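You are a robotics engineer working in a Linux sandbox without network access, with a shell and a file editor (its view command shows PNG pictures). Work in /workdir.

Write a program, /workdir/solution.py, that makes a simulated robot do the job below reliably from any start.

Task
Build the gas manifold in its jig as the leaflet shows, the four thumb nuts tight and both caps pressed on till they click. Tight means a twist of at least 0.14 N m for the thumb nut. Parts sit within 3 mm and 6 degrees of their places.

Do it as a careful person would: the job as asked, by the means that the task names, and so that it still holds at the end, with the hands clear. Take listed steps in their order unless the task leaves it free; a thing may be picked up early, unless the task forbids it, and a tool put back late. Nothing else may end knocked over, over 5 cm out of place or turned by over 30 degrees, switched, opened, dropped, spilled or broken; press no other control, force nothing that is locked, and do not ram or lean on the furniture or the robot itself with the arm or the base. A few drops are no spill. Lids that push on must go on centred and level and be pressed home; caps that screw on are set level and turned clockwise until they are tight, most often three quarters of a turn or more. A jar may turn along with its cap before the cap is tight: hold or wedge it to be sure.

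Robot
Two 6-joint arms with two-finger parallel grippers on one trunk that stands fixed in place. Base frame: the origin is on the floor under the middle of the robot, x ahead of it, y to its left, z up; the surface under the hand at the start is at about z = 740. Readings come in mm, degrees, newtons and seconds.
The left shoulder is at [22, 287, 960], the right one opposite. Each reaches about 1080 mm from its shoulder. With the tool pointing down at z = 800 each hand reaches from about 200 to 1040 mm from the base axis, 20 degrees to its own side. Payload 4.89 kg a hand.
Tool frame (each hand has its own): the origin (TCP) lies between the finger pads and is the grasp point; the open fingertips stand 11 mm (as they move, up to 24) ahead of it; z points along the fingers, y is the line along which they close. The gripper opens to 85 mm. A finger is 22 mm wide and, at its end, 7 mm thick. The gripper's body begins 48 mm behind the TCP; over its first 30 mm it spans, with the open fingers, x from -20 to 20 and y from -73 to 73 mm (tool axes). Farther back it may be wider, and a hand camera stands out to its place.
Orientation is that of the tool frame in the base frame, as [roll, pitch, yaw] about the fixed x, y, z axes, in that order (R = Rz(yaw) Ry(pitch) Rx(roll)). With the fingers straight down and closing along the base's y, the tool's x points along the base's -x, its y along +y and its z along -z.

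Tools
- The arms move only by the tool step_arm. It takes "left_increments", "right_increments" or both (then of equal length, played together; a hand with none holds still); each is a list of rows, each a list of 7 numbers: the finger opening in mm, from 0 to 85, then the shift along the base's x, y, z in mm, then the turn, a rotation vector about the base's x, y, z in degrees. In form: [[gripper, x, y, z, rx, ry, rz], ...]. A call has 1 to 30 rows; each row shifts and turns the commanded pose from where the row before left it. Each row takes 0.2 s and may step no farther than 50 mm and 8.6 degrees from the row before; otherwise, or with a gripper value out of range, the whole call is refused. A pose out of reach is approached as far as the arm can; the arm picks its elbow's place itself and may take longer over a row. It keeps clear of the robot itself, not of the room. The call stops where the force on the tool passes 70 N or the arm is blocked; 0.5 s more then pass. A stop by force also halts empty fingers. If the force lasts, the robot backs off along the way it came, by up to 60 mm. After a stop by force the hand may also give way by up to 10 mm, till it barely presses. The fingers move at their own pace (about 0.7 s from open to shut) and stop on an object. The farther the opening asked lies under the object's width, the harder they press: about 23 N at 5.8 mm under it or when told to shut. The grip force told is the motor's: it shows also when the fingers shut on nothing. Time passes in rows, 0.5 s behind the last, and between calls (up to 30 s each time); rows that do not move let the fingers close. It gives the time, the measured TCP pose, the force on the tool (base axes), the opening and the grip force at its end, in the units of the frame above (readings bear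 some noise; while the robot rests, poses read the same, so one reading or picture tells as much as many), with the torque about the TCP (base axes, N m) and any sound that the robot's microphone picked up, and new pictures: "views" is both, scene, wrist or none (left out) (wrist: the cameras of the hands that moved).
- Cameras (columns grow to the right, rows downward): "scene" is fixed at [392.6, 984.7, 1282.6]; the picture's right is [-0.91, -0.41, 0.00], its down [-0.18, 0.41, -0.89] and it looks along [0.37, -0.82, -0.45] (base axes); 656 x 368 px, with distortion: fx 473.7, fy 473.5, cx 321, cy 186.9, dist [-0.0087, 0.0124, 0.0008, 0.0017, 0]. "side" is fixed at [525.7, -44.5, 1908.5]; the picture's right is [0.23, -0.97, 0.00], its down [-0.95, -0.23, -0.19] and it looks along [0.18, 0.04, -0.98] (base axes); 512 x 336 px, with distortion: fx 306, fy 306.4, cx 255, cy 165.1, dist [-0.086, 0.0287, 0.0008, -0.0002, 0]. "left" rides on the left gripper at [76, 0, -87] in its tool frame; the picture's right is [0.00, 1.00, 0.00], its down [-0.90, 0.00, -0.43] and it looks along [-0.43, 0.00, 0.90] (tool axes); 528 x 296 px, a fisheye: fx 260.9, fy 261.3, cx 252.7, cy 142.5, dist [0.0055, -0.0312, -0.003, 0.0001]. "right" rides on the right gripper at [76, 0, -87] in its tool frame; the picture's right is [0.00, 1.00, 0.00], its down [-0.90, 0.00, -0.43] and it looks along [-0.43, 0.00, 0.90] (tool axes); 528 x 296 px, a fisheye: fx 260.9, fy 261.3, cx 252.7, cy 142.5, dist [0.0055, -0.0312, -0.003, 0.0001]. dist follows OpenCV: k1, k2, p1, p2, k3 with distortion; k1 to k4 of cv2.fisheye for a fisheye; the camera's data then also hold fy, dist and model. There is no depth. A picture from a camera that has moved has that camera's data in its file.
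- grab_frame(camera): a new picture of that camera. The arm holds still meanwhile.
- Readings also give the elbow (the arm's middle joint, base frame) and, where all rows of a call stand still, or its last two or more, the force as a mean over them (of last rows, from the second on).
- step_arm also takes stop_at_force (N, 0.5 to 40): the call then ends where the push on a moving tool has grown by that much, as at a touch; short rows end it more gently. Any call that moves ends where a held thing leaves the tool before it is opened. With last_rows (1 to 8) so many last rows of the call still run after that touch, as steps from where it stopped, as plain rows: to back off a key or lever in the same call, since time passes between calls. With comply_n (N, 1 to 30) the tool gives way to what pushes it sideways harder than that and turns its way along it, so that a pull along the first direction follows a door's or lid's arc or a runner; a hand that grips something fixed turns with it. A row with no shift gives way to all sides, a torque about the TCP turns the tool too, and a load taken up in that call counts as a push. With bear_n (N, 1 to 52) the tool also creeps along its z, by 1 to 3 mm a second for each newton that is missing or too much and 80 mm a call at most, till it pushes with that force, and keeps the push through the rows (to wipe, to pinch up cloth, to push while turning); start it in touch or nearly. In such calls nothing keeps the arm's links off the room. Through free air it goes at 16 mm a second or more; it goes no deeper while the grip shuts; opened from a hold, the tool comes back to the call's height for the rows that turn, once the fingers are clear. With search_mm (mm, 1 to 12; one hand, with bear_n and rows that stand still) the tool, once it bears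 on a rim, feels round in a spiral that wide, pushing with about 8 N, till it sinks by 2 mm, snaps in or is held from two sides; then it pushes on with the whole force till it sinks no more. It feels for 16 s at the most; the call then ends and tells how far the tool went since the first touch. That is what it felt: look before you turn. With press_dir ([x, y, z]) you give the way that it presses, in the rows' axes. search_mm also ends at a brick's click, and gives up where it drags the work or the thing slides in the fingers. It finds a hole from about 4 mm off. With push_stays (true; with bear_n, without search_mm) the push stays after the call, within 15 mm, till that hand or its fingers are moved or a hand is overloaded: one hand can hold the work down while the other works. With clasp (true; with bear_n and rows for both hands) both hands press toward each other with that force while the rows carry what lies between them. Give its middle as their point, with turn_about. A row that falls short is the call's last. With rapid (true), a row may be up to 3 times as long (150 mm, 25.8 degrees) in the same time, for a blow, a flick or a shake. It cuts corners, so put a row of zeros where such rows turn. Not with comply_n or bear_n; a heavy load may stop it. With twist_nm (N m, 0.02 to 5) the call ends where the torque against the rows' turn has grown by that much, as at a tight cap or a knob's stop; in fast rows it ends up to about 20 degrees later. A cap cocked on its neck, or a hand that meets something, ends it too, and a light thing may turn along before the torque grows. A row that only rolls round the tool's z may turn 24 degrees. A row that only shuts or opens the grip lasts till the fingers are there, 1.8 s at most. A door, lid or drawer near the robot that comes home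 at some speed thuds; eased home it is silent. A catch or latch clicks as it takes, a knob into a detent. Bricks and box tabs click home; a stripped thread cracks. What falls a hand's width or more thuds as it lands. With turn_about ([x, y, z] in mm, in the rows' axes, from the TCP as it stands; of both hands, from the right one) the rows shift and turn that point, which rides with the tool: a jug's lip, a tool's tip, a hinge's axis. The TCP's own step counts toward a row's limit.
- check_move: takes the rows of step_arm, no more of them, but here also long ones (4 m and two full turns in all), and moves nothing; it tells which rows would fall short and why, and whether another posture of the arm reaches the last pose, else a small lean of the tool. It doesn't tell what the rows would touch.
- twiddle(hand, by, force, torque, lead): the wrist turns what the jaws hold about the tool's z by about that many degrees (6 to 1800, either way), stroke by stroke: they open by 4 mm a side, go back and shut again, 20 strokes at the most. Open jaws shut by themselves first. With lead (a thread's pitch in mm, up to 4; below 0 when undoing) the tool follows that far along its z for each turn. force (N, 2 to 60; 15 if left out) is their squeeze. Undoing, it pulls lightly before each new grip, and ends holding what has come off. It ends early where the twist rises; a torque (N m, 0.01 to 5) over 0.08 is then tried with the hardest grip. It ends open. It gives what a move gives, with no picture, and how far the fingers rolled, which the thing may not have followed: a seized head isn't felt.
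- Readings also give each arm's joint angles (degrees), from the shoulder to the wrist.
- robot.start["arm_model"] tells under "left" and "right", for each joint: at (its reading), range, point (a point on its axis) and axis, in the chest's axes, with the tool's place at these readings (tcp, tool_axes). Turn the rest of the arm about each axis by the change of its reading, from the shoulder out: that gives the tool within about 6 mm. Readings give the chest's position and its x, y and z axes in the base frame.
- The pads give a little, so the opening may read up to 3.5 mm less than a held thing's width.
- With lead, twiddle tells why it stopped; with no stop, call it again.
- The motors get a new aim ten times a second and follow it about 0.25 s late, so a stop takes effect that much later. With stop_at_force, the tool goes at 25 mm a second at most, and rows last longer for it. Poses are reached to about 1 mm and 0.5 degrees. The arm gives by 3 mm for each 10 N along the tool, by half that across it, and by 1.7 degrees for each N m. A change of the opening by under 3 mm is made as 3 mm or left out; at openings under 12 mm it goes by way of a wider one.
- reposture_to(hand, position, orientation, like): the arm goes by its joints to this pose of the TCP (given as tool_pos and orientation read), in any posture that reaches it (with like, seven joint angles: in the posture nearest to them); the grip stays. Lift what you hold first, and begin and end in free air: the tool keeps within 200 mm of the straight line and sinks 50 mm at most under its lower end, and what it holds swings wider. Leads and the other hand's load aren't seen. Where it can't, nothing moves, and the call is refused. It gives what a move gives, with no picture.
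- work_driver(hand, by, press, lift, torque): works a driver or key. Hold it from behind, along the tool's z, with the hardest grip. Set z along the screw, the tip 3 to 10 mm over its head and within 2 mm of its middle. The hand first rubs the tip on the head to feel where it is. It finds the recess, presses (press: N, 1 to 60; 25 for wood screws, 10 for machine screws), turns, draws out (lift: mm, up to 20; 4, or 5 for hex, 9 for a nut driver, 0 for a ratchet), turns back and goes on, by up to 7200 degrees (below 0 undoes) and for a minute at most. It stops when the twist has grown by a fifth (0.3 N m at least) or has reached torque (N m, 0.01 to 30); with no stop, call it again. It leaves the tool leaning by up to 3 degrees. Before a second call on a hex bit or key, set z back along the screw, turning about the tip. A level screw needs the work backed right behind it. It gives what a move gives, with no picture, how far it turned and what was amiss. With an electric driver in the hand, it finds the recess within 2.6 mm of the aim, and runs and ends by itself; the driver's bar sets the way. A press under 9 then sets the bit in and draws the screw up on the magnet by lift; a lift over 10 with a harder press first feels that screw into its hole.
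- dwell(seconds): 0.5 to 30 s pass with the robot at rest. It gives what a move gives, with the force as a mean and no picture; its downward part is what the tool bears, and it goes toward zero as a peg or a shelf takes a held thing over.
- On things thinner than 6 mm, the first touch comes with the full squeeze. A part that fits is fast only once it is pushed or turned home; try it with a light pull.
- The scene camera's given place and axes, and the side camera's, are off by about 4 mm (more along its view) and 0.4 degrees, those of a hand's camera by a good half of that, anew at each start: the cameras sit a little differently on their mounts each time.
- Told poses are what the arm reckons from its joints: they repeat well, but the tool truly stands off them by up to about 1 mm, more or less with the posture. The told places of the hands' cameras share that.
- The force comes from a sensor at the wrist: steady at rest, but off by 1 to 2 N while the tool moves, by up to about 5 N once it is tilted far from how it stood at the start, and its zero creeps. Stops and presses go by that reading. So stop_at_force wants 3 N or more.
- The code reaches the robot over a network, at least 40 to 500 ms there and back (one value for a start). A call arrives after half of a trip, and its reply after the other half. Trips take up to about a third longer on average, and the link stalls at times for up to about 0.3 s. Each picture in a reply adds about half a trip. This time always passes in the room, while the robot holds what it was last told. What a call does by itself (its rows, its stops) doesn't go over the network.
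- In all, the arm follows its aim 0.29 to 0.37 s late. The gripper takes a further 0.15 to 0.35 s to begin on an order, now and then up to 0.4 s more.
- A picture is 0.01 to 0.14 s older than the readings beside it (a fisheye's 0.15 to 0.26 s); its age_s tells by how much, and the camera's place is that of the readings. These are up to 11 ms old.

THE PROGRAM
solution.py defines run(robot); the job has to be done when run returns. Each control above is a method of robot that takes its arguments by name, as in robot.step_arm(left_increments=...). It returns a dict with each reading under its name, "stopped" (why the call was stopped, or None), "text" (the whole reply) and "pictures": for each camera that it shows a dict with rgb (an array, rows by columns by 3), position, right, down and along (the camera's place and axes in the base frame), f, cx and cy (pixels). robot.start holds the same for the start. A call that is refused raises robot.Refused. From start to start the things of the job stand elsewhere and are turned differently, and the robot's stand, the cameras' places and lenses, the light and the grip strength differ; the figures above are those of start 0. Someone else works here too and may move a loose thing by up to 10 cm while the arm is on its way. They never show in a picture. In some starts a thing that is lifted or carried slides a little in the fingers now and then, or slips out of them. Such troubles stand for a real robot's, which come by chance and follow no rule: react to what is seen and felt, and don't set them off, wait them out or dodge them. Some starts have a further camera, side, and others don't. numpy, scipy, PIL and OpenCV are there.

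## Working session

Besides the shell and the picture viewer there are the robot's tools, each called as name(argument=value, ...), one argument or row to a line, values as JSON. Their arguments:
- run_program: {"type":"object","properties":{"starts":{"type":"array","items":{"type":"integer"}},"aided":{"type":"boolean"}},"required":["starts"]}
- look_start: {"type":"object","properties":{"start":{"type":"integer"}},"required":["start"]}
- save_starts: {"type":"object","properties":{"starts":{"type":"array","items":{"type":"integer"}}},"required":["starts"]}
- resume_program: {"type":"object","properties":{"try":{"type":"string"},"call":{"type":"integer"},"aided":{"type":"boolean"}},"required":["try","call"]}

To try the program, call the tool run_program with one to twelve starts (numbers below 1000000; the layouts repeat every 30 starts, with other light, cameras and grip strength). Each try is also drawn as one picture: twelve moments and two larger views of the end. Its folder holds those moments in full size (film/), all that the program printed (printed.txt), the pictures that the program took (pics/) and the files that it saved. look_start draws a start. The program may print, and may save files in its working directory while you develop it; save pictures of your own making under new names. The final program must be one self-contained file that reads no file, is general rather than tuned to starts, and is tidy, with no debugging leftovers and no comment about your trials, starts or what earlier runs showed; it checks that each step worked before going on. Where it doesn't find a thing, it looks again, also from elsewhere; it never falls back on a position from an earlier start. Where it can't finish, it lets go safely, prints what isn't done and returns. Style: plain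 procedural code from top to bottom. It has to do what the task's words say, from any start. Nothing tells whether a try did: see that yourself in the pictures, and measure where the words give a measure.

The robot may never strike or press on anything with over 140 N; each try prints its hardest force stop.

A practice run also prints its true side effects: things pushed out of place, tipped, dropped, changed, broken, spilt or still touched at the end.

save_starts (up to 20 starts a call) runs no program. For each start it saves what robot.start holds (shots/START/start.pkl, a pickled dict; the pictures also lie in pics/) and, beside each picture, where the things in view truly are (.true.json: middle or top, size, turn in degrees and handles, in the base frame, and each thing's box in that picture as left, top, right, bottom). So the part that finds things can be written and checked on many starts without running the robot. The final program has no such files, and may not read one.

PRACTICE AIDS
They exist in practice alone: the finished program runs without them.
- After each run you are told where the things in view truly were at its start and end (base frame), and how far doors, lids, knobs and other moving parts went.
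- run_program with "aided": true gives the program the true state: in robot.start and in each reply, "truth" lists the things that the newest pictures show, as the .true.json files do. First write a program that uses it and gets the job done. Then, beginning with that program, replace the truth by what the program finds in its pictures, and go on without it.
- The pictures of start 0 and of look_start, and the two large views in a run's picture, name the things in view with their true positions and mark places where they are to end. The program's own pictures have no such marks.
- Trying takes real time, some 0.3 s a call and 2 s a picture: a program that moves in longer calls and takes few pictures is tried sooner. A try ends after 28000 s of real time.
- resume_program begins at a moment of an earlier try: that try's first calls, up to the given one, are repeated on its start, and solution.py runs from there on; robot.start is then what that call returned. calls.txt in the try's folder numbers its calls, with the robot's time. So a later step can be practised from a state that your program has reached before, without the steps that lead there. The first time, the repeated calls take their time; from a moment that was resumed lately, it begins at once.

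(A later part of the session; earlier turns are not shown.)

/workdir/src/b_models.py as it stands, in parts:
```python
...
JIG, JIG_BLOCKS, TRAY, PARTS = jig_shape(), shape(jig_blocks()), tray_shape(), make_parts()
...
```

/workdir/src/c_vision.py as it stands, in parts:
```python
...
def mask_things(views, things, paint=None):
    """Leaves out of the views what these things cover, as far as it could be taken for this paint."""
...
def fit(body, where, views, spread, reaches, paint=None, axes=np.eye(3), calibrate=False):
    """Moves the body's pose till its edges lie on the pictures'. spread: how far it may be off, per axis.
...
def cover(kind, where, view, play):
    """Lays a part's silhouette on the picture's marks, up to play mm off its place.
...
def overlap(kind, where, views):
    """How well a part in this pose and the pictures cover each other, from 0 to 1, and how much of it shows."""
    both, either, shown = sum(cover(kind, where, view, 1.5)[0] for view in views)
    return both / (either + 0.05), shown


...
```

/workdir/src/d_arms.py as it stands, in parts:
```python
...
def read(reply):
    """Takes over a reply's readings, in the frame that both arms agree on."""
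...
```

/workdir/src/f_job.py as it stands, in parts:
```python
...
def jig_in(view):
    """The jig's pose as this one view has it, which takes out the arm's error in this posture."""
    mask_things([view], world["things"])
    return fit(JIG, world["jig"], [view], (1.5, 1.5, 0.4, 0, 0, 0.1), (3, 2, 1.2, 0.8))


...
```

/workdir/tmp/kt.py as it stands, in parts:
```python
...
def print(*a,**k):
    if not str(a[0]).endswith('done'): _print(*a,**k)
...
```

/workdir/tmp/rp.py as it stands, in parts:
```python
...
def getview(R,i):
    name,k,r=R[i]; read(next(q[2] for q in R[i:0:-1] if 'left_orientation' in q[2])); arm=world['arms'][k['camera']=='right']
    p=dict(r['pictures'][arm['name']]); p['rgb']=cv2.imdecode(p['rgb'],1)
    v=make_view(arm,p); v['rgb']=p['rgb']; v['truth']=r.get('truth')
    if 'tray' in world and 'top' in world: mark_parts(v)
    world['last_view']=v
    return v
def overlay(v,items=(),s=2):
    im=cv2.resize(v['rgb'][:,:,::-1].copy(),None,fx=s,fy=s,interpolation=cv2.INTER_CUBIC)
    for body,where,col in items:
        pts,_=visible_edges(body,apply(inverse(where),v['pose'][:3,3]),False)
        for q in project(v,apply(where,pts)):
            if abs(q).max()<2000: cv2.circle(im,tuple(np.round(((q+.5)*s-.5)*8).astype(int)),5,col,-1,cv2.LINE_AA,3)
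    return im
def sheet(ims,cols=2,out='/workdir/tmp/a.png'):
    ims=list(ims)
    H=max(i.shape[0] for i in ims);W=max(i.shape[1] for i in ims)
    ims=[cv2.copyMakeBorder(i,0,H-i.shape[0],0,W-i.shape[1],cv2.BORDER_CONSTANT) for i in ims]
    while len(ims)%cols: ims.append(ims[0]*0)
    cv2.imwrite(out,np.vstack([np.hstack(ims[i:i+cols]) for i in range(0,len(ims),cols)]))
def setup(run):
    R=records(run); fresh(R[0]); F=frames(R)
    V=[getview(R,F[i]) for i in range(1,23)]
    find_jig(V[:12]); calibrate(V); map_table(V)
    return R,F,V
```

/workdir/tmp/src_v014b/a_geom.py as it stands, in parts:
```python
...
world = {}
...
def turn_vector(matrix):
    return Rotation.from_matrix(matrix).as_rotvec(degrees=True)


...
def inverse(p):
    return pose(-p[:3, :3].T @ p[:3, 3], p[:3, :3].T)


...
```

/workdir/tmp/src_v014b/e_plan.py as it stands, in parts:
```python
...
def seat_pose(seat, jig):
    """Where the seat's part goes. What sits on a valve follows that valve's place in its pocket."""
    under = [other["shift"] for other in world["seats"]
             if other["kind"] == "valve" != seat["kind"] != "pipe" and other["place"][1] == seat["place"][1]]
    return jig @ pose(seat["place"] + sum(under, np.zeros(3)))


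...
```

run_program(
  starts=[1,11,17,22],
  aided=true,
)

```text
start 1: the program ran to its end; ended at 1051 s after 540 calls; force stops 0; side effects: none; picture: runs/017_start1/film.png
truly, at the start (base frame, mm): manifold pipe middle [971.0, 183.0, 773.0], turned 103.0 degrees; stud valve middle [704.0, 246.0, 760.0], turned -64.0 degrees; pipe saddle middle [1043.0, -227.0, 752.0], turned -67.0 degrees; stud valve middle [797.0, 326.0, 760.0], turned 164.0 degrees; pipe saddle middle [705.0, -140.0, 752.0], turned 144.0 degrees; stud valve middle [761.0, 39.0, 760.0], turned -174.0 degrees; pipe saddle middle [712.0, -216.0, 752.0], turned -106.0 degrees; stud valve middle [810.0, 433.0, 760.0], turned 100.0 degrees; pipe saddle middle [833.0, -411.0, 752.0], turned 136.0 degrees; thumb nut middle [1028.0, -87.0, 749.0], turned -76.0 degrees; thumb nut middle [988.0, -310.0, 749.0], turned 73.0 degrees; thumb nut middle [809.0, -252.0, 749.0], turned -156.0 degrees; thumb nut middle [734.0, -312.0, 749.0], turned 136.0 degrees; inlet dust cap middle [922.0, 510.0, 749.0], turned 108.0 degrees; test point cap middle [868.0, 515.0, 748.0], turned 156.0 degrees
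truly, at the end (base frame, mm): manifold pipe middle [971.0, 183.0, 773.0], turned 103.0 degrees; stud valve middle [848.0, 175.0, 772.0], turned -90.0 degrees; spigot seal middle [864.0, -215.0, 764.0], turned -90.0 degrees; pipe saddle middle [1043.0, -227.0, 752.0], turned -67.0 degrees; stud valve middle [847.0, 25.0, 772.0], turned -90.0 degrees; spigot seal middle [864.0, -255.0, 764.0], turned -90.0 degrees; pipe saddle middle [705.0, -140.0, 752.0], turned 144.0 degrees; stud valve middle [847.0, 100.0, 772.0], turned -90.0 degrees; spigot seal middle [864.0, -295.0, 764.0], turned -90.0 degrees; pipe saddle middle [712.0, -216.0, 752.0], turned -106.0 degrees; stud valve middle [847.0, -50.0, 772.0], turned -90.0 degrees; spigot seal middle [864.0, -335.0, 764.0], turned -90.0 degrees; pipe saddle middle [833.0, -411.0, 752.0], turned 136.0 degrees; thumb nut middle [1028.0, -87.0, 749.0], turned -76.0 degrees; thumb nut middle [988.0, -310.0, 749.0], turned 73.0 degrees; thumb nut middle [809.0, -252.0, 749.0], turned -156.0 degrees
292 (RuntimeError("the valve doesn't sit right"),)
356 (RuntimeError("the valve doesn't sit right"),)
412 (RuntimeError("the valve doesn't sit right"),)
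471 (RuntimeError("the valve doesn't sit right"),)
532 (RuntimeError("the valve doesn't sit right"),)
591 (RuntimeError("the valve doesn't sit right"),)
652 (RuntimeError("the valve doesn't sit right"),)
708 (RuntimeError("the valve doesn't sit right"),)
765 (RuntimeError("the valve doesn't sit right"),)
826 (RuntimeError("the valve doesn't sit right"),)
888 (RuntimeError("the valve doesn't sit right"),)
962 (RuntimeError("the valve doesn't sit right"),)
1018 (RuntimeError("the valve doesn't sit right"),)
1051 ('Not done: valve, seal, seal, seal, seal, pipe, saddle, saddle, saddle, saddle, nut, nut, nut, nut, test point cap, inlet cap',)
sim 1051 s, real 1365 s, cpu 76, pics 127

start 11: the program ran to its end; ended at 2229 s after 846 calls; force stops 0; side effects: none; picture: runs/017_start11/film.png
truly, at the start (base frame, mm): manifold pipe middle [936.0, 68.0, 773.0], turned -91.0 degrees; stud valve middle [706.0, 289.0, 760.0], turned -95.0 degrees; spigot seal middle [814.0, -265.0, 764.0], turned -90.0 degrees; pipe saddle middle [709.0, -315.0, 752.0], turned -44.0 degrees; stud valve middle [699.0, 380.0, 760.0], turned 158.0 degrees; spigot seal middle [814.0, -305.0, 764.0], turned -90.0 degrees; pipe saddle middle [700.0, -454.0, 752.0], turned -36.0 degrees; stud valve middle [841.0, 260.0, 760.0], turned -84.0 degrees; spigot seal middle [814.0, -345.0, 764.0], turned -90.0 degrees; pipe saddle middle [967.0, -330.0, 752.0], turned -123.0 degrees; stud valve middle [660.0, 170.0, 760.0], turned -18.0 degrees; spigot seal middle [814.0, -385.0, 764.0], turned -90.0 degrees; pipe saddle middle [664.0, -147.0, 752.0], turned 177.0 degrees; thumb nut middle [893.0, -227.0, 757.0], turned -59.0 degrees; thumb nut middle [683.0, -22.0,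 749.0], turned -157.0 degrees; thumb nut middle [811.0, -228.0, 757.0], turned -54.0 degrees
truly, at the end (base frame, mm): manifold pipe middle [805.0, -2.0, 807.0], turned -90.0 degrees; stud valve middle [797.0, 125.0, 772.0], turned -89.0 degrees; spigot seal middle [805.0, 50.0, 780.0], turned -74.0 degrees; pipe saddle middle [805.0, 50.0, 790.0], turned -89.0 degrees; stud valve middle [798.0, -100.0, 772.0], turned -89.0 degrees; pipe saddle middle [805.0, -25.0, 790.0], turned -89.0 degrees; stud valve middle [798.0, 50.0, 772.0], turned -89.0 degrees; spigot seal middle [805.0, -26.0, 780.0], turned -64.0 degrees; pipe saddle middle [805.0, -101.0, 790.0], turned -89.0 degrees; stud valve middle [798.0, -25.0, 772.0], turned -89.0 degrees; pipe saddle middle [804.0, 124.0, 790.0], turned -89.0 degrees; thumb nut middle [825.0, -100.0, 797.0], turned -2.0 degrees; thumb nut middle [824.0, 125.0, 797.0], turned 142.0 degrees; thumb nut middle [825.0, -25.0, 797.0], turned 148.0 degrees; thumb nut middle [825.0, 50.0, 797.0], turned 151.0 degrees; inlet dust cap middle [805.0, -185.0, 836.0], turned 10.0 degrees
598 (RuntimeError('the saddle slipped out of the fingers'),)
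2229 ('The manifold is built.',)
sim 2229 s, real 2986 s, cpu 76, pics 115

start 17: the program ran to its end; ended at 2177 s after 874 calls; force stops 0; side effects: none; picture: runs/017_start17/film.png
truly, at the start (base frame, mm): manifold pipe middle [963.0, -60.0, 773.0], turned -89.0 degrees; stud valve middle [734.0, 298.0, 760.0], turned 65.0 degrees; spigot seal middle [814.0, -265.0, 764.0], turned -90.0 degrees; pipe saddle middle [654.0, 85.0, 752.0], turned -55.0 degrees; stud valve middle [746.0, 420.0, 760.0], turned 55.0 degrees; spigot seal middle [814.0, -305.0, 764.0], turned -90.0 degrees; pipe saddle middle [772.0, -445.0, 752.0], turned -108.0 degrees; stud valve middle [699.0, 193.0, 760.0], turned -66.0 degrees; spigot seal middle [814.0, -345.0, 764.0], turned -90.0 degrees; pipe saddle middle [1024.0, -311.0, 752.0], turned -169.0 degrees; stud valve middle [899.0, 394.0, 760.0], turned -142.0 degrees; spigot seal middle [814.0, -385.0, 764.0], turned -90.0 degrees; pipe saddle middle [673.0, -355.0, 752.0], turned 169.0 degrees; thumb nut middle [744.0, -399.0, 749.0], turned -73.0 degrees; thumb nut middle [667.0, -189.0, 749.0], turned 161.0 degrees; thumb nut middle [882.0, -190.0, 749.0], turned -135.0 degrees
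truly, at the end (base frame, mm): manifold pipe middle [805.0, -2.0, 807.0], turned -90.0 degrees; stud valve middle [798.0, -100.0, 772.0], turned -89.0 degrees; spigot seal middle [805.0, 50.0, 780.0], turned -73.0 degrees; pipe saddle middle [805.0, 125.0, 790.0], turned -89.0 degrees; stud valve middle [797.0, -25.0, 772.0], turned -89.0 degrees; pipe saddle middle [805.0, 50.0, 790.0], turned -88.0 degrees; stud valve middle [797.0, 125.0, 772.0], turned -89.0 degrees; pipe saddle middle [805.0, -100.0, 790.0], turned -88.0 degrees; stud valve middle [797.0, 50.0, 772.0], turned -89.0 degrees; pipe saddle middle [805.0, -25.0, 790.0], turned 91.0 degrees; thumb nut middle [824.0, 50.0, 797.0], turned -141.0 degrees; thumb nut middle [824.0, 125.0, 797.0], turned -177.0 degrees; thumb nut middle [824.0, -25.0, 797.0], turned 146.0 degrees; thumb nut middle [825.0, -100.0, 797.0], turned -158.0 degrees; inlet dust cap middle [805.0, -185.0, 836.0], turned 132.0 degrees; test point cap middle [804.0, 157.0, 813.0], turned -155.0 degrees
281 (RuntimeError("the valve doesn't sit right"),)
2177 ('The manifold is built.',)
sim 2177 s, real 2921 s, cpu 75, pics 120

start 22: the program ran to its end; ended at 2023 s after 823 calls; force stops 0; side effects: none; picture: runs/017_start22/film.png
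truly, at the start (base frame, mm): manifold pipe middle [930.0, 49.0, 773.0], turned -90.0 degrees; stud valve middle [990.0, 148.0, 760.0], turned -5.0 degrees; pipe saddle middle [671.0, -117.0, 752.0], turned 145.0 degrees; stud valve middle [736.0, 383.0, 760.0], turned -61.0 degrees; pipe saddle middle [701.0, 60.0, 752.0], turned -136.0 degrees; stud valve middle [843.0, 500.0, 760.0], turned -14.0 degrees; pipe saddle middle [693.0, -444.0, 752.0], turned -43.0 degrees; stud valve middle [872.0, 319.0, 760.0], turned 138.0 degrees; pipe saddle middle [804.0, -176.0, 752.0], turned -109.0 degrees; thumb nut middle [951.0, -198.0, 749.0], turned -94.0 degrees; thumb nut middle [688.0, -366.0, 749.0], turned -151.0 degrees; thumb nut middle [947.0, -303.0, 749.0], turned 19.0 degrees; thumb nut middle [723.0, -236.0, 749.0], turned 131.0 degrees; inlet dust cap middle [1003.0, 479.0, 749.0], turned -90.0 degrees; test point cap middle [655.0, 237.0, 748.0], turned -35.0 degrees
truly, at the end (base frame, mm): manifold pipe middle [805.0, 49.0, 807.0], turned -90.0 degrees; stud valve middle [797.0, -50.0, 772.0], turned -89.0 degrees; pipe saddle middle [805.0, 100.0, 790.0], turned 91.0 degrees; stud valve middle [797.0, 175.0, 772.0], turned -89.0 degrees; pipe saddle middle [805.0, 175.0, 790.0], turned -89.0 degrees; stud valve middle [797.0, 100.0, 772.0], turned -89.0 degrees; spigot seal middle [805.0, 100.0, 780.0], turned -77.0 degrees; pipe saddle middle [805.0, 26.0, 790.0], turned -89.0 degrees; stud valve middle [797.0, 25.0, 772.0], turned -89.0 degrees; pipe saddle middle [805.0, -49.0, 790.0], turned 91.0 degrees; thumb nut middle [824.0, -50.0, 797.0], turned 168.0 degrees; thumb nut middle [824.0, 175.0, 797.0], turned -11.0 degrees; thumb nut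 middle [824.0, 25.0, 797.0], turned 124.0 degrees; thumb nut middle [824.0, 100.0, 797.0], turned -177.0 degrees; inlet dust cap middle [805.0, -134.0, 836.0], turned -136.0 degrees; test point cap middle [805.0, 208.0, 813.0], turned -51.0 degrees
2022 ('The manifold is built.',)
sim 2022 s, real 2712 s, cpu 59, pics 107
```

```bash
cd /workdir; cat tmp/o1.txt; sed -n 22,62p runs/017_start1/log.txt | cut -c1-220; grep -B3 -A8 "seated False" runs/017_start17/log.txt | cut -c1-220
```

```text
12 [805. 113.]
     relay nut [979.  54. 749.] 12.0 r t34 y35 -> [685.  64. 745.] r t34 y60
     relay nut [1006. -112.  749.] 12.3 r t47 y-33 -> [685. -96. 745.] r t47 y60
  {'inspect': 21, 'grasp': 21} sim 865 cpu 27 spare 9.7 roll 160
13 [805. 112.]
     relay nut [ 909. -203.  758.] 12.3 r t35 y-0 -> [914. -59. 755.] r t47 y-90
  {'inspect': 20, 'grasp': 20} sim 842 cpu 15 spare 29.1 roll 160
14 [855. 112.]
   FAIL valve [   0.  -112.5   12. ] KeyError('valve') [array([1031.,  391.,  752.])]
     direct pipe [981.  99. 773.] 4.5 l t26 y-92 -> [855. 112. 773.] l t26 y-92
     relay nut [1033.  -93.  749.] 14.6 r t46 y57 -> [722. -71. 745.] r t12 y60
  {'inspect': 19, 'grasp': 19} sim 816 cpu 15 spare 6.0 roll 165
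27 [805. 113.]
   FAIL saddle [  0.  -37.5  38. ] KeyError('saddle') [array([ 953., -176.,  751.]), array([1055., -105.,  751.])]
   FAIL saddle [   0.  -112.5   38. ] KeyError('saddle') [array([ 953., -176.,  751.]), array([1055., -105.,  751.])]
     relay nut [ 912. -203.  757.] 12.3 r t35 y-0 -> [914. -59. 755.] r t47 y-90
  {'inspect': 18, 'grasp': 18} sim 766 cpu 15 spare 13.1 roll 160
28 [804. 212.]
     direct valve [777. 639. 760.] 6.9 l t12 y-141 -> [804. 175. 752.] l t12 y-0
     relay valve [1072.  459.  760.] 5.0 l t30 y7 -> [694.   4. 740.] l t30 y-90
     direct saddle [ 762. -310.  752.] 6.3 r t30 y65 -> [805. 250. 778.] r t30 y-0
     direct saddle [1038. -122.  751.] 6.2 r t30 y43 -> [804. 100. 778.] r t30 y-0
  {'inspect': 20, 'grasp': 20} sim 878 cpu 13 spare 7.5 roll 164
29 [805. 112.]
     direct nut [ 948. -139.  749.] 6.4 r t31 y-64 -> [824.  75. 785.] r t50 y30
     relay nut [1022. -270.  749.] 8.8 r t27 y38 -> [685. -96. 745.] r t27 y60
  {'inspect': 20, 'grasp': 20} sim 849 cpu 18 spare 4.1 roll 160
[203 c95 p32]   found valve [798. 325. 759.] tilt 0 s0.84 true-est [-0.5  1.5  0.5] tilt 0 shown 1.00
[203 c95 p32] plan direct 0.5 valve [798. 325. 759.] tilt 0 s0.84 true-est [-0.5  1.5  0.5] tilt 0 | l [796. 320. 774.] tilt 10 cam 0.2 yaw -107 -> l [852.  24. 787.] tilt 10 cam 0.2 yaw -0
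[216 c102 p32]   descend left 0.6 lateral [ 0.4 -0.1]
[218 c103 p32]   grasp opening 24.0
[226 c107 p33]   hover jig [-0.6  0.2  0.3] valve [847.  24. 787.] tilt 0 s0.84 true-est [-0.5  0.9  1. ] tilt 0
[232 c110 p33]   descend left -1.1 lateral [0.2 0.1]
[237 c114 p34]   seated True [-0.2  0.3 -0. ] valve [848.  24. 772.] tilt 0 s0.84 true-est [-0.8  0.6  0. ] tilt 0
[237 c114 p34] ## valve at -38 mm: done
[237 c114 p34] plan direct 1.9 valve [810. 433. 760.] tilt 0 s0.84 true-est [-0.3 -0.1 -0. ] tilt 0 | l [806. 432. 775.] tilt 10 cam -0.2 yaw 10 -> l [852. -51. 787.] tilt 10 cam -0.2 yaw 180
[246 c119 p36]   found valve [810. 433. 760.] tilt 0 s0.90 true-est [-0.5  0.2  0.1] tilt 0 shown 1.00
[246 c119 p36] plan direct 0.9 valve [810. 433. 760.] tilt 0 s0.90 true-est [-0.5  0.2  0.1] tilt 0 | l [806. 432. 774.] tilt 10 cam -0.2 yaw 10 -> l [852. -51. 787.] tilt 10 cam -0.2 yaw 180
[255 c123 p36]   descend left 0.8 lateral [0.3 0. ]
[257 c124 p36]   grasp opening 24.0
[267 c128 p37]   hover jig [ 0.2 -0.1  0.3] valve [848. -50. 786.] tilt 0 s0.90 true-est [ 0.4  0.5 -0.4] tilt 0
[278 c135 p37]   descend left 3.1 lateral [-0.3 -0.5]
[287 c136 p37]     step_arm stopped in row 4 (left hand): it sank and bears again, or is held from two  {'the left tool went since the first touch': [0.2, 1.4, -3.1]}
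[292 c140 p38]   seated False [ 0.1  0.6 -0. ] valve [848. -51. 772.] tilt 0 s0.90 true-est [0.2 1.6 0. ] tilt 0
[292 c140 p38] ## the valve doesn't sit right
[294 c141 p38] search valve 0 [855.3 -50.6 752. ]
[315 c148 p41]   found valve [848. -50. 771.] tilt 0 s0.69 true-est [-0.2  1.2  0.5] tilt 0 shown 1.00
[315 c148 p41] plan direct 1.0 valve [848. -50. 771.] tilt 0 s0.69 true-est [-0.2  1.2  0.5] tilt 0 | r [856. -50. 786.] tilt 0 cam 0.0 yaw -0 -> r [855. -51. 787.] tilt 0 cam -0.0 yaw -0
[323 c152 p43]   found valve [849. -50. 772.] tilt 0 s0.72 true-est [-1.   0.9  0.4] tilt 0 shown 1.00
[323 c152 p43] plan direct 0.0 valve [849. -50. 772.] tilt 0 s0.72 true-est [-1.   0.9  0.4] tilt 0 | r [857. -50. 786.] tilt 0 cam -0.0 yaw -0 -> r [855. -51. 787.] tilt 0 cam -0.0 yaw -0
[339 c160 p43]   descend left 0.3 lateral [-0.5 -0.5]
[340 c161 p43]   grasp opening 24.0
[343 c164 p44]   hover jig [-0.1  0.6 -0.9] valve [848. -51. 787.] tilt 0 s0.72 true-est [-1.   0.7 -0.3] tilt 0
[351 c168 p44]   descend left 0.5 lateral [ 0.6 -0.1]
[356 c172 p45]   seated False [ 0.6  0.6 -0. ] valve [848. -51. 772.] tilt 0 s0.72 true-est [-0.8  0.6  0. ] tilt 0
[356 c172 p45] ## the valve doesn't sit right
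[359 c173 p45] search valve 0 [855.3 -50.6 752. ]
[372 c179 p48]   found valve [847. -50. 772.] tilt 0 s0.68 true-est [-0.4  0.3  0.5] tilt 0 shown 1.00
[372 c179 p48] plan direct 1.0 valve [847. -50. 772.] tilt 0 s0.68 true-est [-0.4  0.3  0.5] tilt 0 | r [855. -50. 786.] tilt 0 cam 0.0 yaw -0 -> r [855. -51. 787.] tilt 0 cam -0.0 yaw -0
[381 c183 p50]   found valve [848. -50. 772.] tilt 0 s0.72 true-est [-1.5  0.2  0.3] tilt 0 shown 1.00
[381 c183 p50] plan direct 0.0 valve [848. -50. 772.] tilt 0 s0.72 true-est [-1.5  0.2  0.3] tilt 0 | r [856. -50. 786.] tilt 0 cam -0.0 yaw 0 -> r [855. -51. 787.] tilt 0 cam -0.0 yaw -0
[391 c187 p50]   descend left 0.5 lateral [-0.  0.]
[393 c188 p50]   grasp opening 24.0
[396 c191 p51]   hover jig [-0.2  0.7 -0.8] valve [848. -51. 787.] tilt 0 s0.72 true-est [-1.7  0.5 -0.3] tilt 0
[408 c198 p51]   descend left 0.4 lateral [0.7 0. ]
[412 c202 p52]   seated False [ 0.6  0.6 -0. ] valve [848. -51. 772.] tilt 0 s0.72 true-est [-0.8  0.6  0. ] tilt 0
[412 c202 p52] ## the valve doesn't sit right
[415 c203 p52] search valve 0 [855.3 -50.6 752. ]
[261 c143 p36]   grasp opening 24.0
[270 c147 p37]   hover jig [0.5 0.5 0.5] valve [ 797. -101.  787.] tilt 0 s0.89 true-est [ 0.6  0.8 -0.2] tilt 0
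[277 c151 p37]   descend left -0.5 lateral [-0.3  0.5]
[281 c155 p38]   seated False [ 0.4  0.6 -0. ] valve [ 797. -101.  772.] tilt 0 s0.89 true-est [1.1 0.9 0. ] tilt 0
[281 c155 p38] ## the valve doesn't sit right
[284 c156 p38] search valve 0 [ 804.5 -100.9  752. ]
[303 c163 p41]   found valve [ 798. -100.  772.] tilt 0 s0.71 true-est [0.5 0.1 0.3] tilt 0 shown 1.00
[303 c163 p41] plan direct 1.0 valve [ 798. -100.  772.] tilt 0 s0.71 true-est [0.5 0.1 0.3] tilt 0 | r [ 805. -100.  786.] tilt 0 cam -0.0 yaw -0 -> r [ 804. -101.  787.] tilt 0 cam -0.0 yaw -0
[311 c167 p43]   found valve [ 799. -100.  772.] tilt 0 s0.73 true-est [-0.6  0.2  0.3] tilt 0 shown 1.00
[311 c167 p43] plan direct 0.0 valve [ 799. -100.  772.] tilt 0 s0.73 true-est [-0.6  0.2  0.3] tilt 0 | r [ 806. -100.  787.] tilt 0 cam -0.0 yaw -0 -> r [ 804. -101.  787.] tilt 0 cam -0.0 yaw -0
[325 c175 p43]   descend left 0.3 lateral [ 0.3 -0.4]
[327 c176 p43]   grasp opening 24.0
```

```bash
cd /workdir; grep -A150 "pipe at 0" runs/017_start11/log.txt | cut -c1-200
```

```text
[571 c297 p60] ## pipe at 0 mm: done
[571 c297 p60] plan direct 2.1 saddle [ 664. -147.  752.] tilt 0 s0.84 true-est [-0.1 -0.   0.3] tilt 0 | l [ 664. -147.  779.] tilt 0 cam -0.0 yaw -93 -> l [805. 124. 817.] tilt 0 cam -0.0 yaw 0
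[578 c302 p62]   found saddle [ 664. -148.  752.] tilt 0 s0.88 true-est [0.3 0.7 0.3] tilt 0 shown 1.00
[578 c302 p62] plan direct 1.1 saddle [ 664. -148.  752.] tilt 0 s0.88 true-est [0.3 0.7 0.3] tilt 0 | l [ 664. -148.  779.] tilt 0 cam 0.0 yaw -92 -> l [805. 124. 817.] tilt 0 cam -0.0 yaw 0
[593 c310 p62]   descend left 0.1 lateral [1. 0.]
[594 c311 p62]   grasp opening 18.0
[598 c313 p62]     step_arm stopped in row 9 (left hand): the held thing left the tool; the commanded p {}
[598 c313 p62] ## the saddle slipped out of the fingers
[600 c314 p62] search saddle 0 [751.6  21.4 802.2]
[613 c320 p65]   found saddle [666. -66. 752.] tilt 0 s0.83 true-est [0.3 1.4 0.5] tilt 0 shown 1.00
[613 c320 p65] plan direct 2.0 saddle [666. -66. 752.] tilt 0 s0.83 true-est [0.3 1.4 0.5] tilt 0 | l [666. -66. 779.] tilt 0 cam -0.0 yaw -23 -> l [805. 124. 817.] tilt 0 cam -0.0 yaw 0
[620 c324 p67]   found saddle [666. -66. 752.] tilt 0 s0.88 true-est [-0.3  1.3  0.4] tilt 0 shown 1.00
[620 c324 p67] plan direct 1.0 saddle [666. -66. 752.] tilt 0 s0.88 true-est [-0.3  1.3  0.4] tilt 0 | l [666. -66. 779.] tilt 0 cam 0.0 yaw -23 -> l [805. 124. 817.] tilt 0 cam -0.0 yaw 0
[635 c332 p67]   descend left -0.4 lateral [0.4 0.1]
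[636 c333 p67]   grasp opening 18.0
[642 c337 p68]   hover jig [-0.5 -0.4  0.6] saddle [805. 124. 819.] tilt 0 s0.88 true-est [-1.1  0.4  0.4] tilt 0
[654 c344 p68]   descend left 5.9 lateral [0.1 0.1]
[664 c351 p69]   descend left -0.3 lateral [-0.5  0.3]
[666 c352 p69] ## saddle at 112 mm: done
[666 c352 p69] plan direct 2.1 saddle [ 710. -315.  752.] tilt 0 s0.87 true-est [-0.9  0.2  0.3] tilt 0 | r [ 710. -315.  779.] tilt 0 cam 0.0 yaw 46 -> r [805.  49. 817.] tilt 0 cam -0.0 yaw 0
[677 c358 p71]   found saddle [ 710. -314.  752.] tilt 0 s0.89 true-est [-1.  -0.8  0.3] tilt 0 shown 1.00
[677 c358 p71] plan direct 1.1 saddle [ 710. -314.  752.] tilt 0 s0.89 true-est [-1.  -0.8  0.3] tilt 0 | r [ 710. -314.  779.] tilt 0 cam 0.0 yaw 45 -> r [805.  49. 817.] tilt 0 cam -0.0 yaw 0
[688 c364 p71]   descend left 0.2 lateral [ 0.2 -0.1]
[690 c365 p71]   grasp opening 18.0
[697 c369 p72]   hover jig [ 0.4  0.3 -0.1] saddle [806.  49. 819.] tilt 0 s0.89 true-est [-0.7  0.3 -3.8] tilt 0
[708 c376 p72]   descend left 5.7 lateral [-0.1 -0.8]
[724 c387 p73]   descend left -0.0 lateral [-0.5  0.4]
[725 c388 p73] ## saddle at 38 mm: done
[725 c388 p73] plan direct 2.1 saddle [ 701. -455.  752.] tilt 0 s0.84 true-est [-0.8  0.5  0.4] tilt 0 | r [ 701. -455.  779.] tilt 0 cam 0.0 yaw 55 -> r [806. -26. 817.] tilt 0 cam -0.0 yaw 0
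[733 c393 p75]   found saddle [ 701. -453.  752.] tilt 0 s0.87 true-est [-0.6 -0.7  0.3] tilt 0 shown 1.00
[733 c393 p75] plan direct 1.2 saddle [ 701. -453.  752.] tilt 0 s0.87 true-est [-0.6 -0.7  0.3] tilt 0 | r [ 701. -453.  779.] tilt 0 cam 0.0 yaw 54 -> r [806. -26. 817.] tilt 0 cam -0.0 yaw 0
[746 c400 p75]   descend left 0.7 lateral [-0.3 -0.4]
[748 c401 p75]   grasp opening 18.0
[755 c405 p76]   hover jig [-0.1  0.5 -0. ] saddle [806. -27. 818.] tilt 0 s0.87 true-est [-1.3 -0.4  0. ] tilt 0
[767 c412 p76]   descend left 5.0 lateral [0.  0.2]
[779 c421 p77]   descend left -0.5 lateral [ 0.5 -0.2]
[780 c422 p77] ## saddle at -38 mm: done
[780 c422 p77] plan direct 2.2 saddle [ 968. -331.  752.] tilt 0 s0.82 true-est [-0.9  0.7  0.5] tilt 0 | r [ 965. -329.  779.] tilt 10 cam 0.2 yaw -32 -> r [ 802. -101.  817.] tilt 10 cam 0.2 yaw 0
[788 c427 p79]   found saddle [ 968. -330.  751.] tilt 0 s0.90 true-est [-1.   0.1  0.5] tilt 0 shown 1.00
[788 c427 p79] plan direct 1.2 saddle [ 968. -330.  751.] tilt 0 s0.90 true-est [-1.   0.1  0.5] tilt 0 | r [ 965. -328.  779.] tilt 10 cam 0.2 yaw -33 -> r [ 802. -101.  817.] tilt 10 cam 0.2 yaw 0
[802 c435 p79]   descend left 0.1 lateral [-0.1 -0.1]
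[804 c436 p79]   grasp opening 18.0
[810 c440 p80]   hover jig [0.2 0.7 0.2] saddle [ 804. -101.  818.] tilt 0 s0.90 true-est [-0.5  0.2  0.3] tilt 0
[822 c447 p80]   descend left 5.5 lateral [-0.7 -0.2]
[832 c454 p81]   descend left -0.0 lateral [0.1 0.2]
[834 c455 p81] ## saddle at -112 mm: done
[834 c455 p81] plan direct 3.6 nut [684. -23. 749.] tilt 78 s0.85 true-est [-1.   0.6 -0. ] tilt 77 | r [682.   3. 766.] tilt 43 cam -0.7 yaw 95 -> r [815. 118. 831.] tilt 35 cam 0.6 yaw 30
[844 c460 p83]   found nut [684. -21. 749.] tilt 78 s0.89 true-est [-0.6 -0.5 -0.1] tilt 77 shown 1.00
[844 c460 p83] plan direct 2.6 nut [684. -21. 749.] tilt 78 s0.89 true-est [-0.6 -0.5 -0.1] tilt 77 | r [681.   4. 766.] tilt 43 cam -0.7 yaw 95 -> r [815. 118. 831.] tilt 35 cam 0.6 yaw 30
[858 c468 p83]   descend left -0.9 lateral [0.2 0.4]
[860 c469 p83]   grasp opening 21.6
[868 c473 p84]   hover jig [ 0.5  1.3 -0.4] nut [825. 123. 826.] tilt 0 s0.89 true-est [ 0.2  0.5 -0.1] tilt 1
[874 c476 p84]   descend left 0.3 lateral [-0.6 -0. ]
[900 c490 p85]   descend left -0.5 lateral [ 0.2 -0.6]
[953 c492 p85]     twiddle  {'fingers rolled': 720.0}
[1008 c495 p85]     twiddle  {'fingers rolled': 720.0}
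[1063 c497 p85]     twiddle  {'fingers rolled': 720.0}
[1079 c500 p85]     twiddle the twist at the wrist rose to the torque asked for {'fingers rolled': 9.0}
[1098 c505 p85]     twiddle the twist at the wrist rose to the torque asked for {'fingers rolled': 1.0}
[1107 c512 p86]   descend left -3.9 lateral [-0.6  0.3]
[1109 c513 p86] ## nut at 112 mm: done
[1109 c513 p86] plan relay 10.1 nut [ 943. -230.  749.] tilt 78 s0.84 | r [ 948. -234.  771.] tilt 17 cam 0.3 yaw -40 -> r [696. -76. 771.] tilt 17 cam 0.3 yaw 60
[1124 c519 p88]   found nut [ 943. -230.  749.] tilt 78 s0.89 shown 1.00
[1124 c519 p88] plan relay 9.1 nut [ 943. -230.  749.] tilt 78 s0.89 | r [ 948. -234.  771.] tilt 17 cam 0.3 yaw -39 -> r [696. -76. 771.] tilt 17 cam 0.3 yaw 60
[1142 c527 p88]   descend left 0.2 lateral [ 0.1 -0.4]
[1143 c528 p88]   grasp opening 21.6
[1160 c538 p88]   descend left -0.0 lateral [-0.3 -0.1]
[1164 c540 p88] plan direct 3.5 nut [693. -82. 749.] tilt 78 s0.89 | r [705. -61. 768.] tilt 36 cam -0.6 yaw 60 -> r [813.  42. 829.] tilt 42 cam 0.7 yaw 30
[1171 c545 p90]   found nut [693. -83. 749.] tilt 78 s0.90 shown 1.00
[1171 c545 p90] plan direct 2.5 nut [693. -83. 749.] tilt 78 s0.90 | r [705. -62. 768.] tilt 36 cam -0.6 yaw 61 -> r [813.  42. 829.] tilt 42 cam 0.7 yaw 30
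[1186 c553 p90]   descend left -0.1 lateral [-0.2  0.2]
[1187 c554 p90]   grasp opening 21.6
[1195 c558 p91]   hover jig [0.3 1.1 0.2] nut [824.  49. 826.] tilt 0 s0.90
[1203 c563 p91]   descend left 0.3 lateral [ 0.  -0.1]
[1226 c574 p92]   descend left 0.4 lateral [-0.1  0.2]
[1278 c576 p92]     twiddle  {'fingers rolled': 720.0}
[1333 c579 p92]     twiddle  {'fingers rolled': 720.0}
[1388 c582 p92]     twiddle  {'fingers rolled': 720.0}
[1408 c587 p92]     twiddle the twist at the wrist rose to the torque asked for {'fingers rolled': 26.0}
[1425 c590 p92]     twiddle the twist at the wrist rose to the torque asked for {'fingers rolled': 6.0}
[1440 c601 p93]   descend left -4.5 lateral [-0.1  0.4]
[1441 c602 p93] ## nut at 38 mm: done
[1441 c602 p93] plan relay 12.8 nut [ 811. -229.  758.] tilt 180 s0.70 true-est [-0.2  0.7 -0.7] tilt 180 | r [ 820. -238.  784.] tilt 35 cam -0.6 yaw -45 -> r [914. -26. 769.] tilt 47 cam 0.7 yaw 90
[1455 c608 p95]   found nut [ 811. -229.  765.] tilt 180 s0.77 true-est [-0.2  0.6 -8.4] tilt 180 shown 1.00
[1455 c608 p95] plan relay 11.8 nut [ 811. -229.  765.] tilt 180 s0.77 true-est [-0.2  0.6 -8.4] tilt 180 | r [ 820. -238.  792.] tilt 35 cam -0.6 yaw -45 -> r [914. -26. 769.] tilt 47 cam 0.7 yaw 90
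[1465 c612 p95]   descend left 0.4 lateral [ 0.8 -0.2]
[1466 c613 p95]   grasp opening 10.3
[1486 c623 p95]   descend left -3.6 lateral [0.3 0.1]
[1489 c625 p95] plan direct 3.8 nut [914.  -2. 749.] tilt 78 s0.77 | l [914.  24. 766.] tilt 43 cam -0.7 yaw 90 -> l [814. -23. 831.] tilt 35 cam 0.6 yaw -15
[1506 c633 p97]   found nut [916.   6. 749.] tilt 78 s0.85 true-est [-0.9  1.3  1.9] tilt 90 shown 1.00
[1506 c633 p97] plan direct 2.9 nut [916.   6. 749.] tilt 78 s0.85 true-est [-0.9  1.3  1.9] tilt 90 | l [915.  31. 766.] tilt 43 cam -0.7 yaw 91 -> l [814. -23. 831.] tilt 35 cam 0.6 yaw -15
[1515 c637 p97]   descend left -0.9 lateral [ 0.  -0.1]
[1517 c638 p97]   grasp opening 21.6
[1526 c642 p98]   hover jig [-0.4  0.   0.5] nut [826. -26. 826.] tilt 0 s0.85 true-est [-0.6  1.   2. ] tilt 12
[1534 c648 p98]   descend left 6.0 lateral [-0.1  0.2]
[1540 c649 p98]     step_arm stopped in row 4 (left hand): it sank and bears again, or is held from two  {'the left tool went since the first touch': [1.6, 0.5, -7.0]}
[1557 c660 p99]   descend left -0.5 lateral [0.1 0.3]
[1610 c662 p99]     twiddle  {'fingers rolled': 720.0}
[1666 c667 p99]     twiddle  {'fingers rolled': 720.0}
[1724 c672 p99]     twiddle  {'fingers rolled': 720.0}
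[1743 c677 p99]     twiddle the twist at the wrist rose to the torque asked for {'fingers rolled': 26.0}
[1762 c682 p99]     twiddle the twist at the wrist rose to the torque asked for {'fingers rolled': 8.0}
[1777 c693 p100]   descend left -4.3 lateral [0.3 0.7]
[1778 c694 p100] ## nut at -38 mm: done
[1778 c694 p100] plan relay 14.0 nut [ 894. -228.  758.] tilt 180 s0.71 true-est [-0.9  1.3 -0.7] tilt 180 | r [ 882. -232.  784.] tilt 35 cam 0.6 yaw 15 -> r [ 914. -106.  769.] tilt 47 cam -0.7 yaw 
[1794 c701 p102]   found nut [ 894. -227.  758.] tilt 180 s0.85 true-est [-1.5 -0.5 -0.7] tilt 180 shown 1.00
[1794 c701 p102] plan relay 13.0 nut [ 894. -227.  758.] tilt 180 s0.85 true-est [-1.5 -0.5 -0.7] tilt 180 | r [ 882. -230.  784.] tilt 35 cam 0.6 yaw 15 -> r [ 914. -106.  769.] tilt 47 cam -0.7 yaw 
[1804 c705 p102]   descend left -0.2 lateral [0.3 0. ]
[1806 c706 p102]   grasp opening 9.9
[1824 c716 p102]   descend left -1.1 lateral [0.3 0.6]
[1827 c718 p102] plan direct 4.9 nut [914. -82. 749.] tilt 78 s0.85 | l [914. -54. 765.] tilt 50 cam -0.8 yaw 90 -> l [817. -96. 832.] tilt 28 cam 0.5 yaw -30
[1845 c726 p104]   found nut [914. -86. 749.] tilt 78 s0.89 true-est [-0.1  1.  -0.1] tilt 79 shown 1.00
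[1845 c726 p104] plan direct 4.2 nut [914. -86. 749.] tilt 78 s0.89 true-est [-0.1  1.  -0.1] tilt 79 | l [914. -59. 765.] tilt 50 cam -0.8 yaw 89 -> l [817. -96. 832.] tilt 28 cam 0.5 yaw -30
[1854 c730 p104]   descend left -0.2 lateral [0. 0.]
[1856 c731 p104]   grasp opening 21.6
[1864 c735 p105]   hover jig [-0.2 -0.   0.3] nut [ 825. -100.  826.] tilt 0 s0.89 true-est [ 1.1 -0.  -1.4] tilt 0
[1873 c740 p105]   descend left 1.8 lateral [-0.2  0.1]
[1896 c752 p106]   descend left -0.0 lateral [ 0.3 -0.2]
[1949 c754 p106]     twiddle  {'fingers rolled': 720.0}
[2005 c759 p106]     twiddle  {'fingers rolled': 720.0}
[2060 c762 p106]     twiddle  {'fingers rolled': 720.0}
[2078 c766 p106]     twiddle the twist at the wrist rose to the torque asked for {'fingers rolled': 26.0}
[2093 c768 p106]     twiddle the twist at the wrist rose to the torque asked for {'fingers rolled': 8.0}
[2108 c779 p107]   descend left -3.9 lateral [-0.2  0.1]
[2110 c780 p107] ## nut at -112 mm: done
[2110 c780 p107] plan direct 1.0 test point cap [799. 366. 748.] tilt 0 s0.79 | l [799. 366. 770.] tilt 0 cam 0.0 yaw 0 -> l [805. 157. 835.] tilt 0 cam -0.0 yaw -45
[2121 c786 p109]   found test point cap [799. 365. 748.] tilt 0 s0.88 shown 1.00
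[2121 c786 p109] plan direct 0.1 test point cap [799. 365. 748.] tilt 0 s0.88 | l [799. 365. 770.] tilt 0 cam 0.0 yaw 0 -> l [805. 157. 835.] tilt 0 cam -0.0 yaw -45
[2129 c790 p109]   descend left 0.4 lateral [0.3 0.2]
[2131 c791 p109]   grasp opening 14.7
[2137 c795 p110]   hover jig [-0.4  0.1  0.2] test point cap [805. 157. 831.] tilt 0 s0.88
[2143 c798 p110]   descend left 0.9 lateral [ 0.1 -0.3]
[2144 c799 p110]     step_arm  {'heard': 'snap'}
[2155 c806 p111]   descend left 0.2 lateral [-0.1 -0.2]
[2157 c807 p111] ## test point cap at 146 mm: done
[2157 c807 p111] plan direct 1.9 inlet cap [920. 399. 749.] tilt 0 s0.88 | l [912. 397. 769.] tilt 24 cam 0.4 yaw 15 -> l [ 798. -181.  856.] tilt 24 cam 0.4 yaw -30
[2164 c812 p113]   found inlet cap [921. 399. 749.] tilt 0 s0.93 shown 1.00
[2164 c812 p113] plan direct 1.0 inlet cap [921. 399. 749.] tilt 0 s0.93 | l [913. 397. 769.] tilt 24 cam 0.4 yaw 15 -> l [ 798. -181.  856.] tilt 24 cam 0.4 yaw -30
[2178 c820 p113]   descend left -0.0 lateral [ 0.4 -0.2]
[2179 c821 p113]   grasp opening 26.8
[2187 c825 p114]   hover jig [-0.  -0.2  0.1] inlet cap [ 806. -185.  858.] tilt 0 s0.93
[2194 c828 p114]   descend left 0.6 lateral [-0.6  0.2]
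[2196 c829 p114]     step_arm  {'heard': 'snap'}
[2222 c843 p115]   descend left -1.0 lateral [-0.1 -0. ]
[2224 c844 p115] ## inlet cap at -197 mm: done
[2229 c846 p115] ## The manifold is built.
```

```bash
cd /workdir/tmp; cat > t3.py <<'EOF'
exec(open('rp.py').read())
ims=[]
for run,ps in (('017_start1',(34,38,45)),('017_start17',(38,))):
  R,F,V=setup(run)
  for p in ps:
    v=getview(R,F[p]); seat=world['seats'][2 if p==34 else 3]
    world['things']=[{'kind':s['kind'],'pose':seat_pose(s,world['jig'])} for s in world['seats'][:2 if p==34 else 3]]
    its=PARTS['valve']; jig=jig_in(v); mask_things([v],world['things'],'brass')
    meant=seat_pose(seat,jig); seen=fit(its["body"], meant, [v], (2, 2, 0.2, 0.3, 0.3, 1.5), (4, 2.5, 1.5, 1), its["paint"]); e=inverse(meant)@seen
    print(run,p,overlap('valve',seen,[v]),cover('valve',seen,v,1.5)[0],e[:3,3],turn_vector(e[:3,:3]))
    ims.append(overlay(v,[(its['body'],seen,(0,255,0))],1.5))
    m=np.dstack([v['known']*120,v['brass']*255*v['known'],v['known']*0]).astype(np.uint8); ims.append(cv2.resize(m,None,fx=1.5,fy=1.5))
sheet(ims)
EOF
python t3.py
```

```text
017_start1 34 (np.float32(0.7329253), np.float32(0.9896752)) [0.77 1.   0.99] [-0.15  0.28 -0.06] [-0.    0.09  0.34]
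017_start1 38 (np.float32(0.7564483), np.float32(0.9478662)) [0.78 0.98 0.95] [ 0.12  2.18 -0.05] [-0.02 -0.11  1.99]
017_start1 45 (np.float32(0.7187251), np.float32(0.9699955)) [0.76 1.   0.97] [ 1.04  2.18 -0.02] [-0.05 -0.02  2.53]
017_start17 38 (np.float32(0.772578), np.float32(0.9680322)) [0.8  0.98 0.97] [ 0.46  2.13 -0.04] [-0.04 -0.03  1.31]
```

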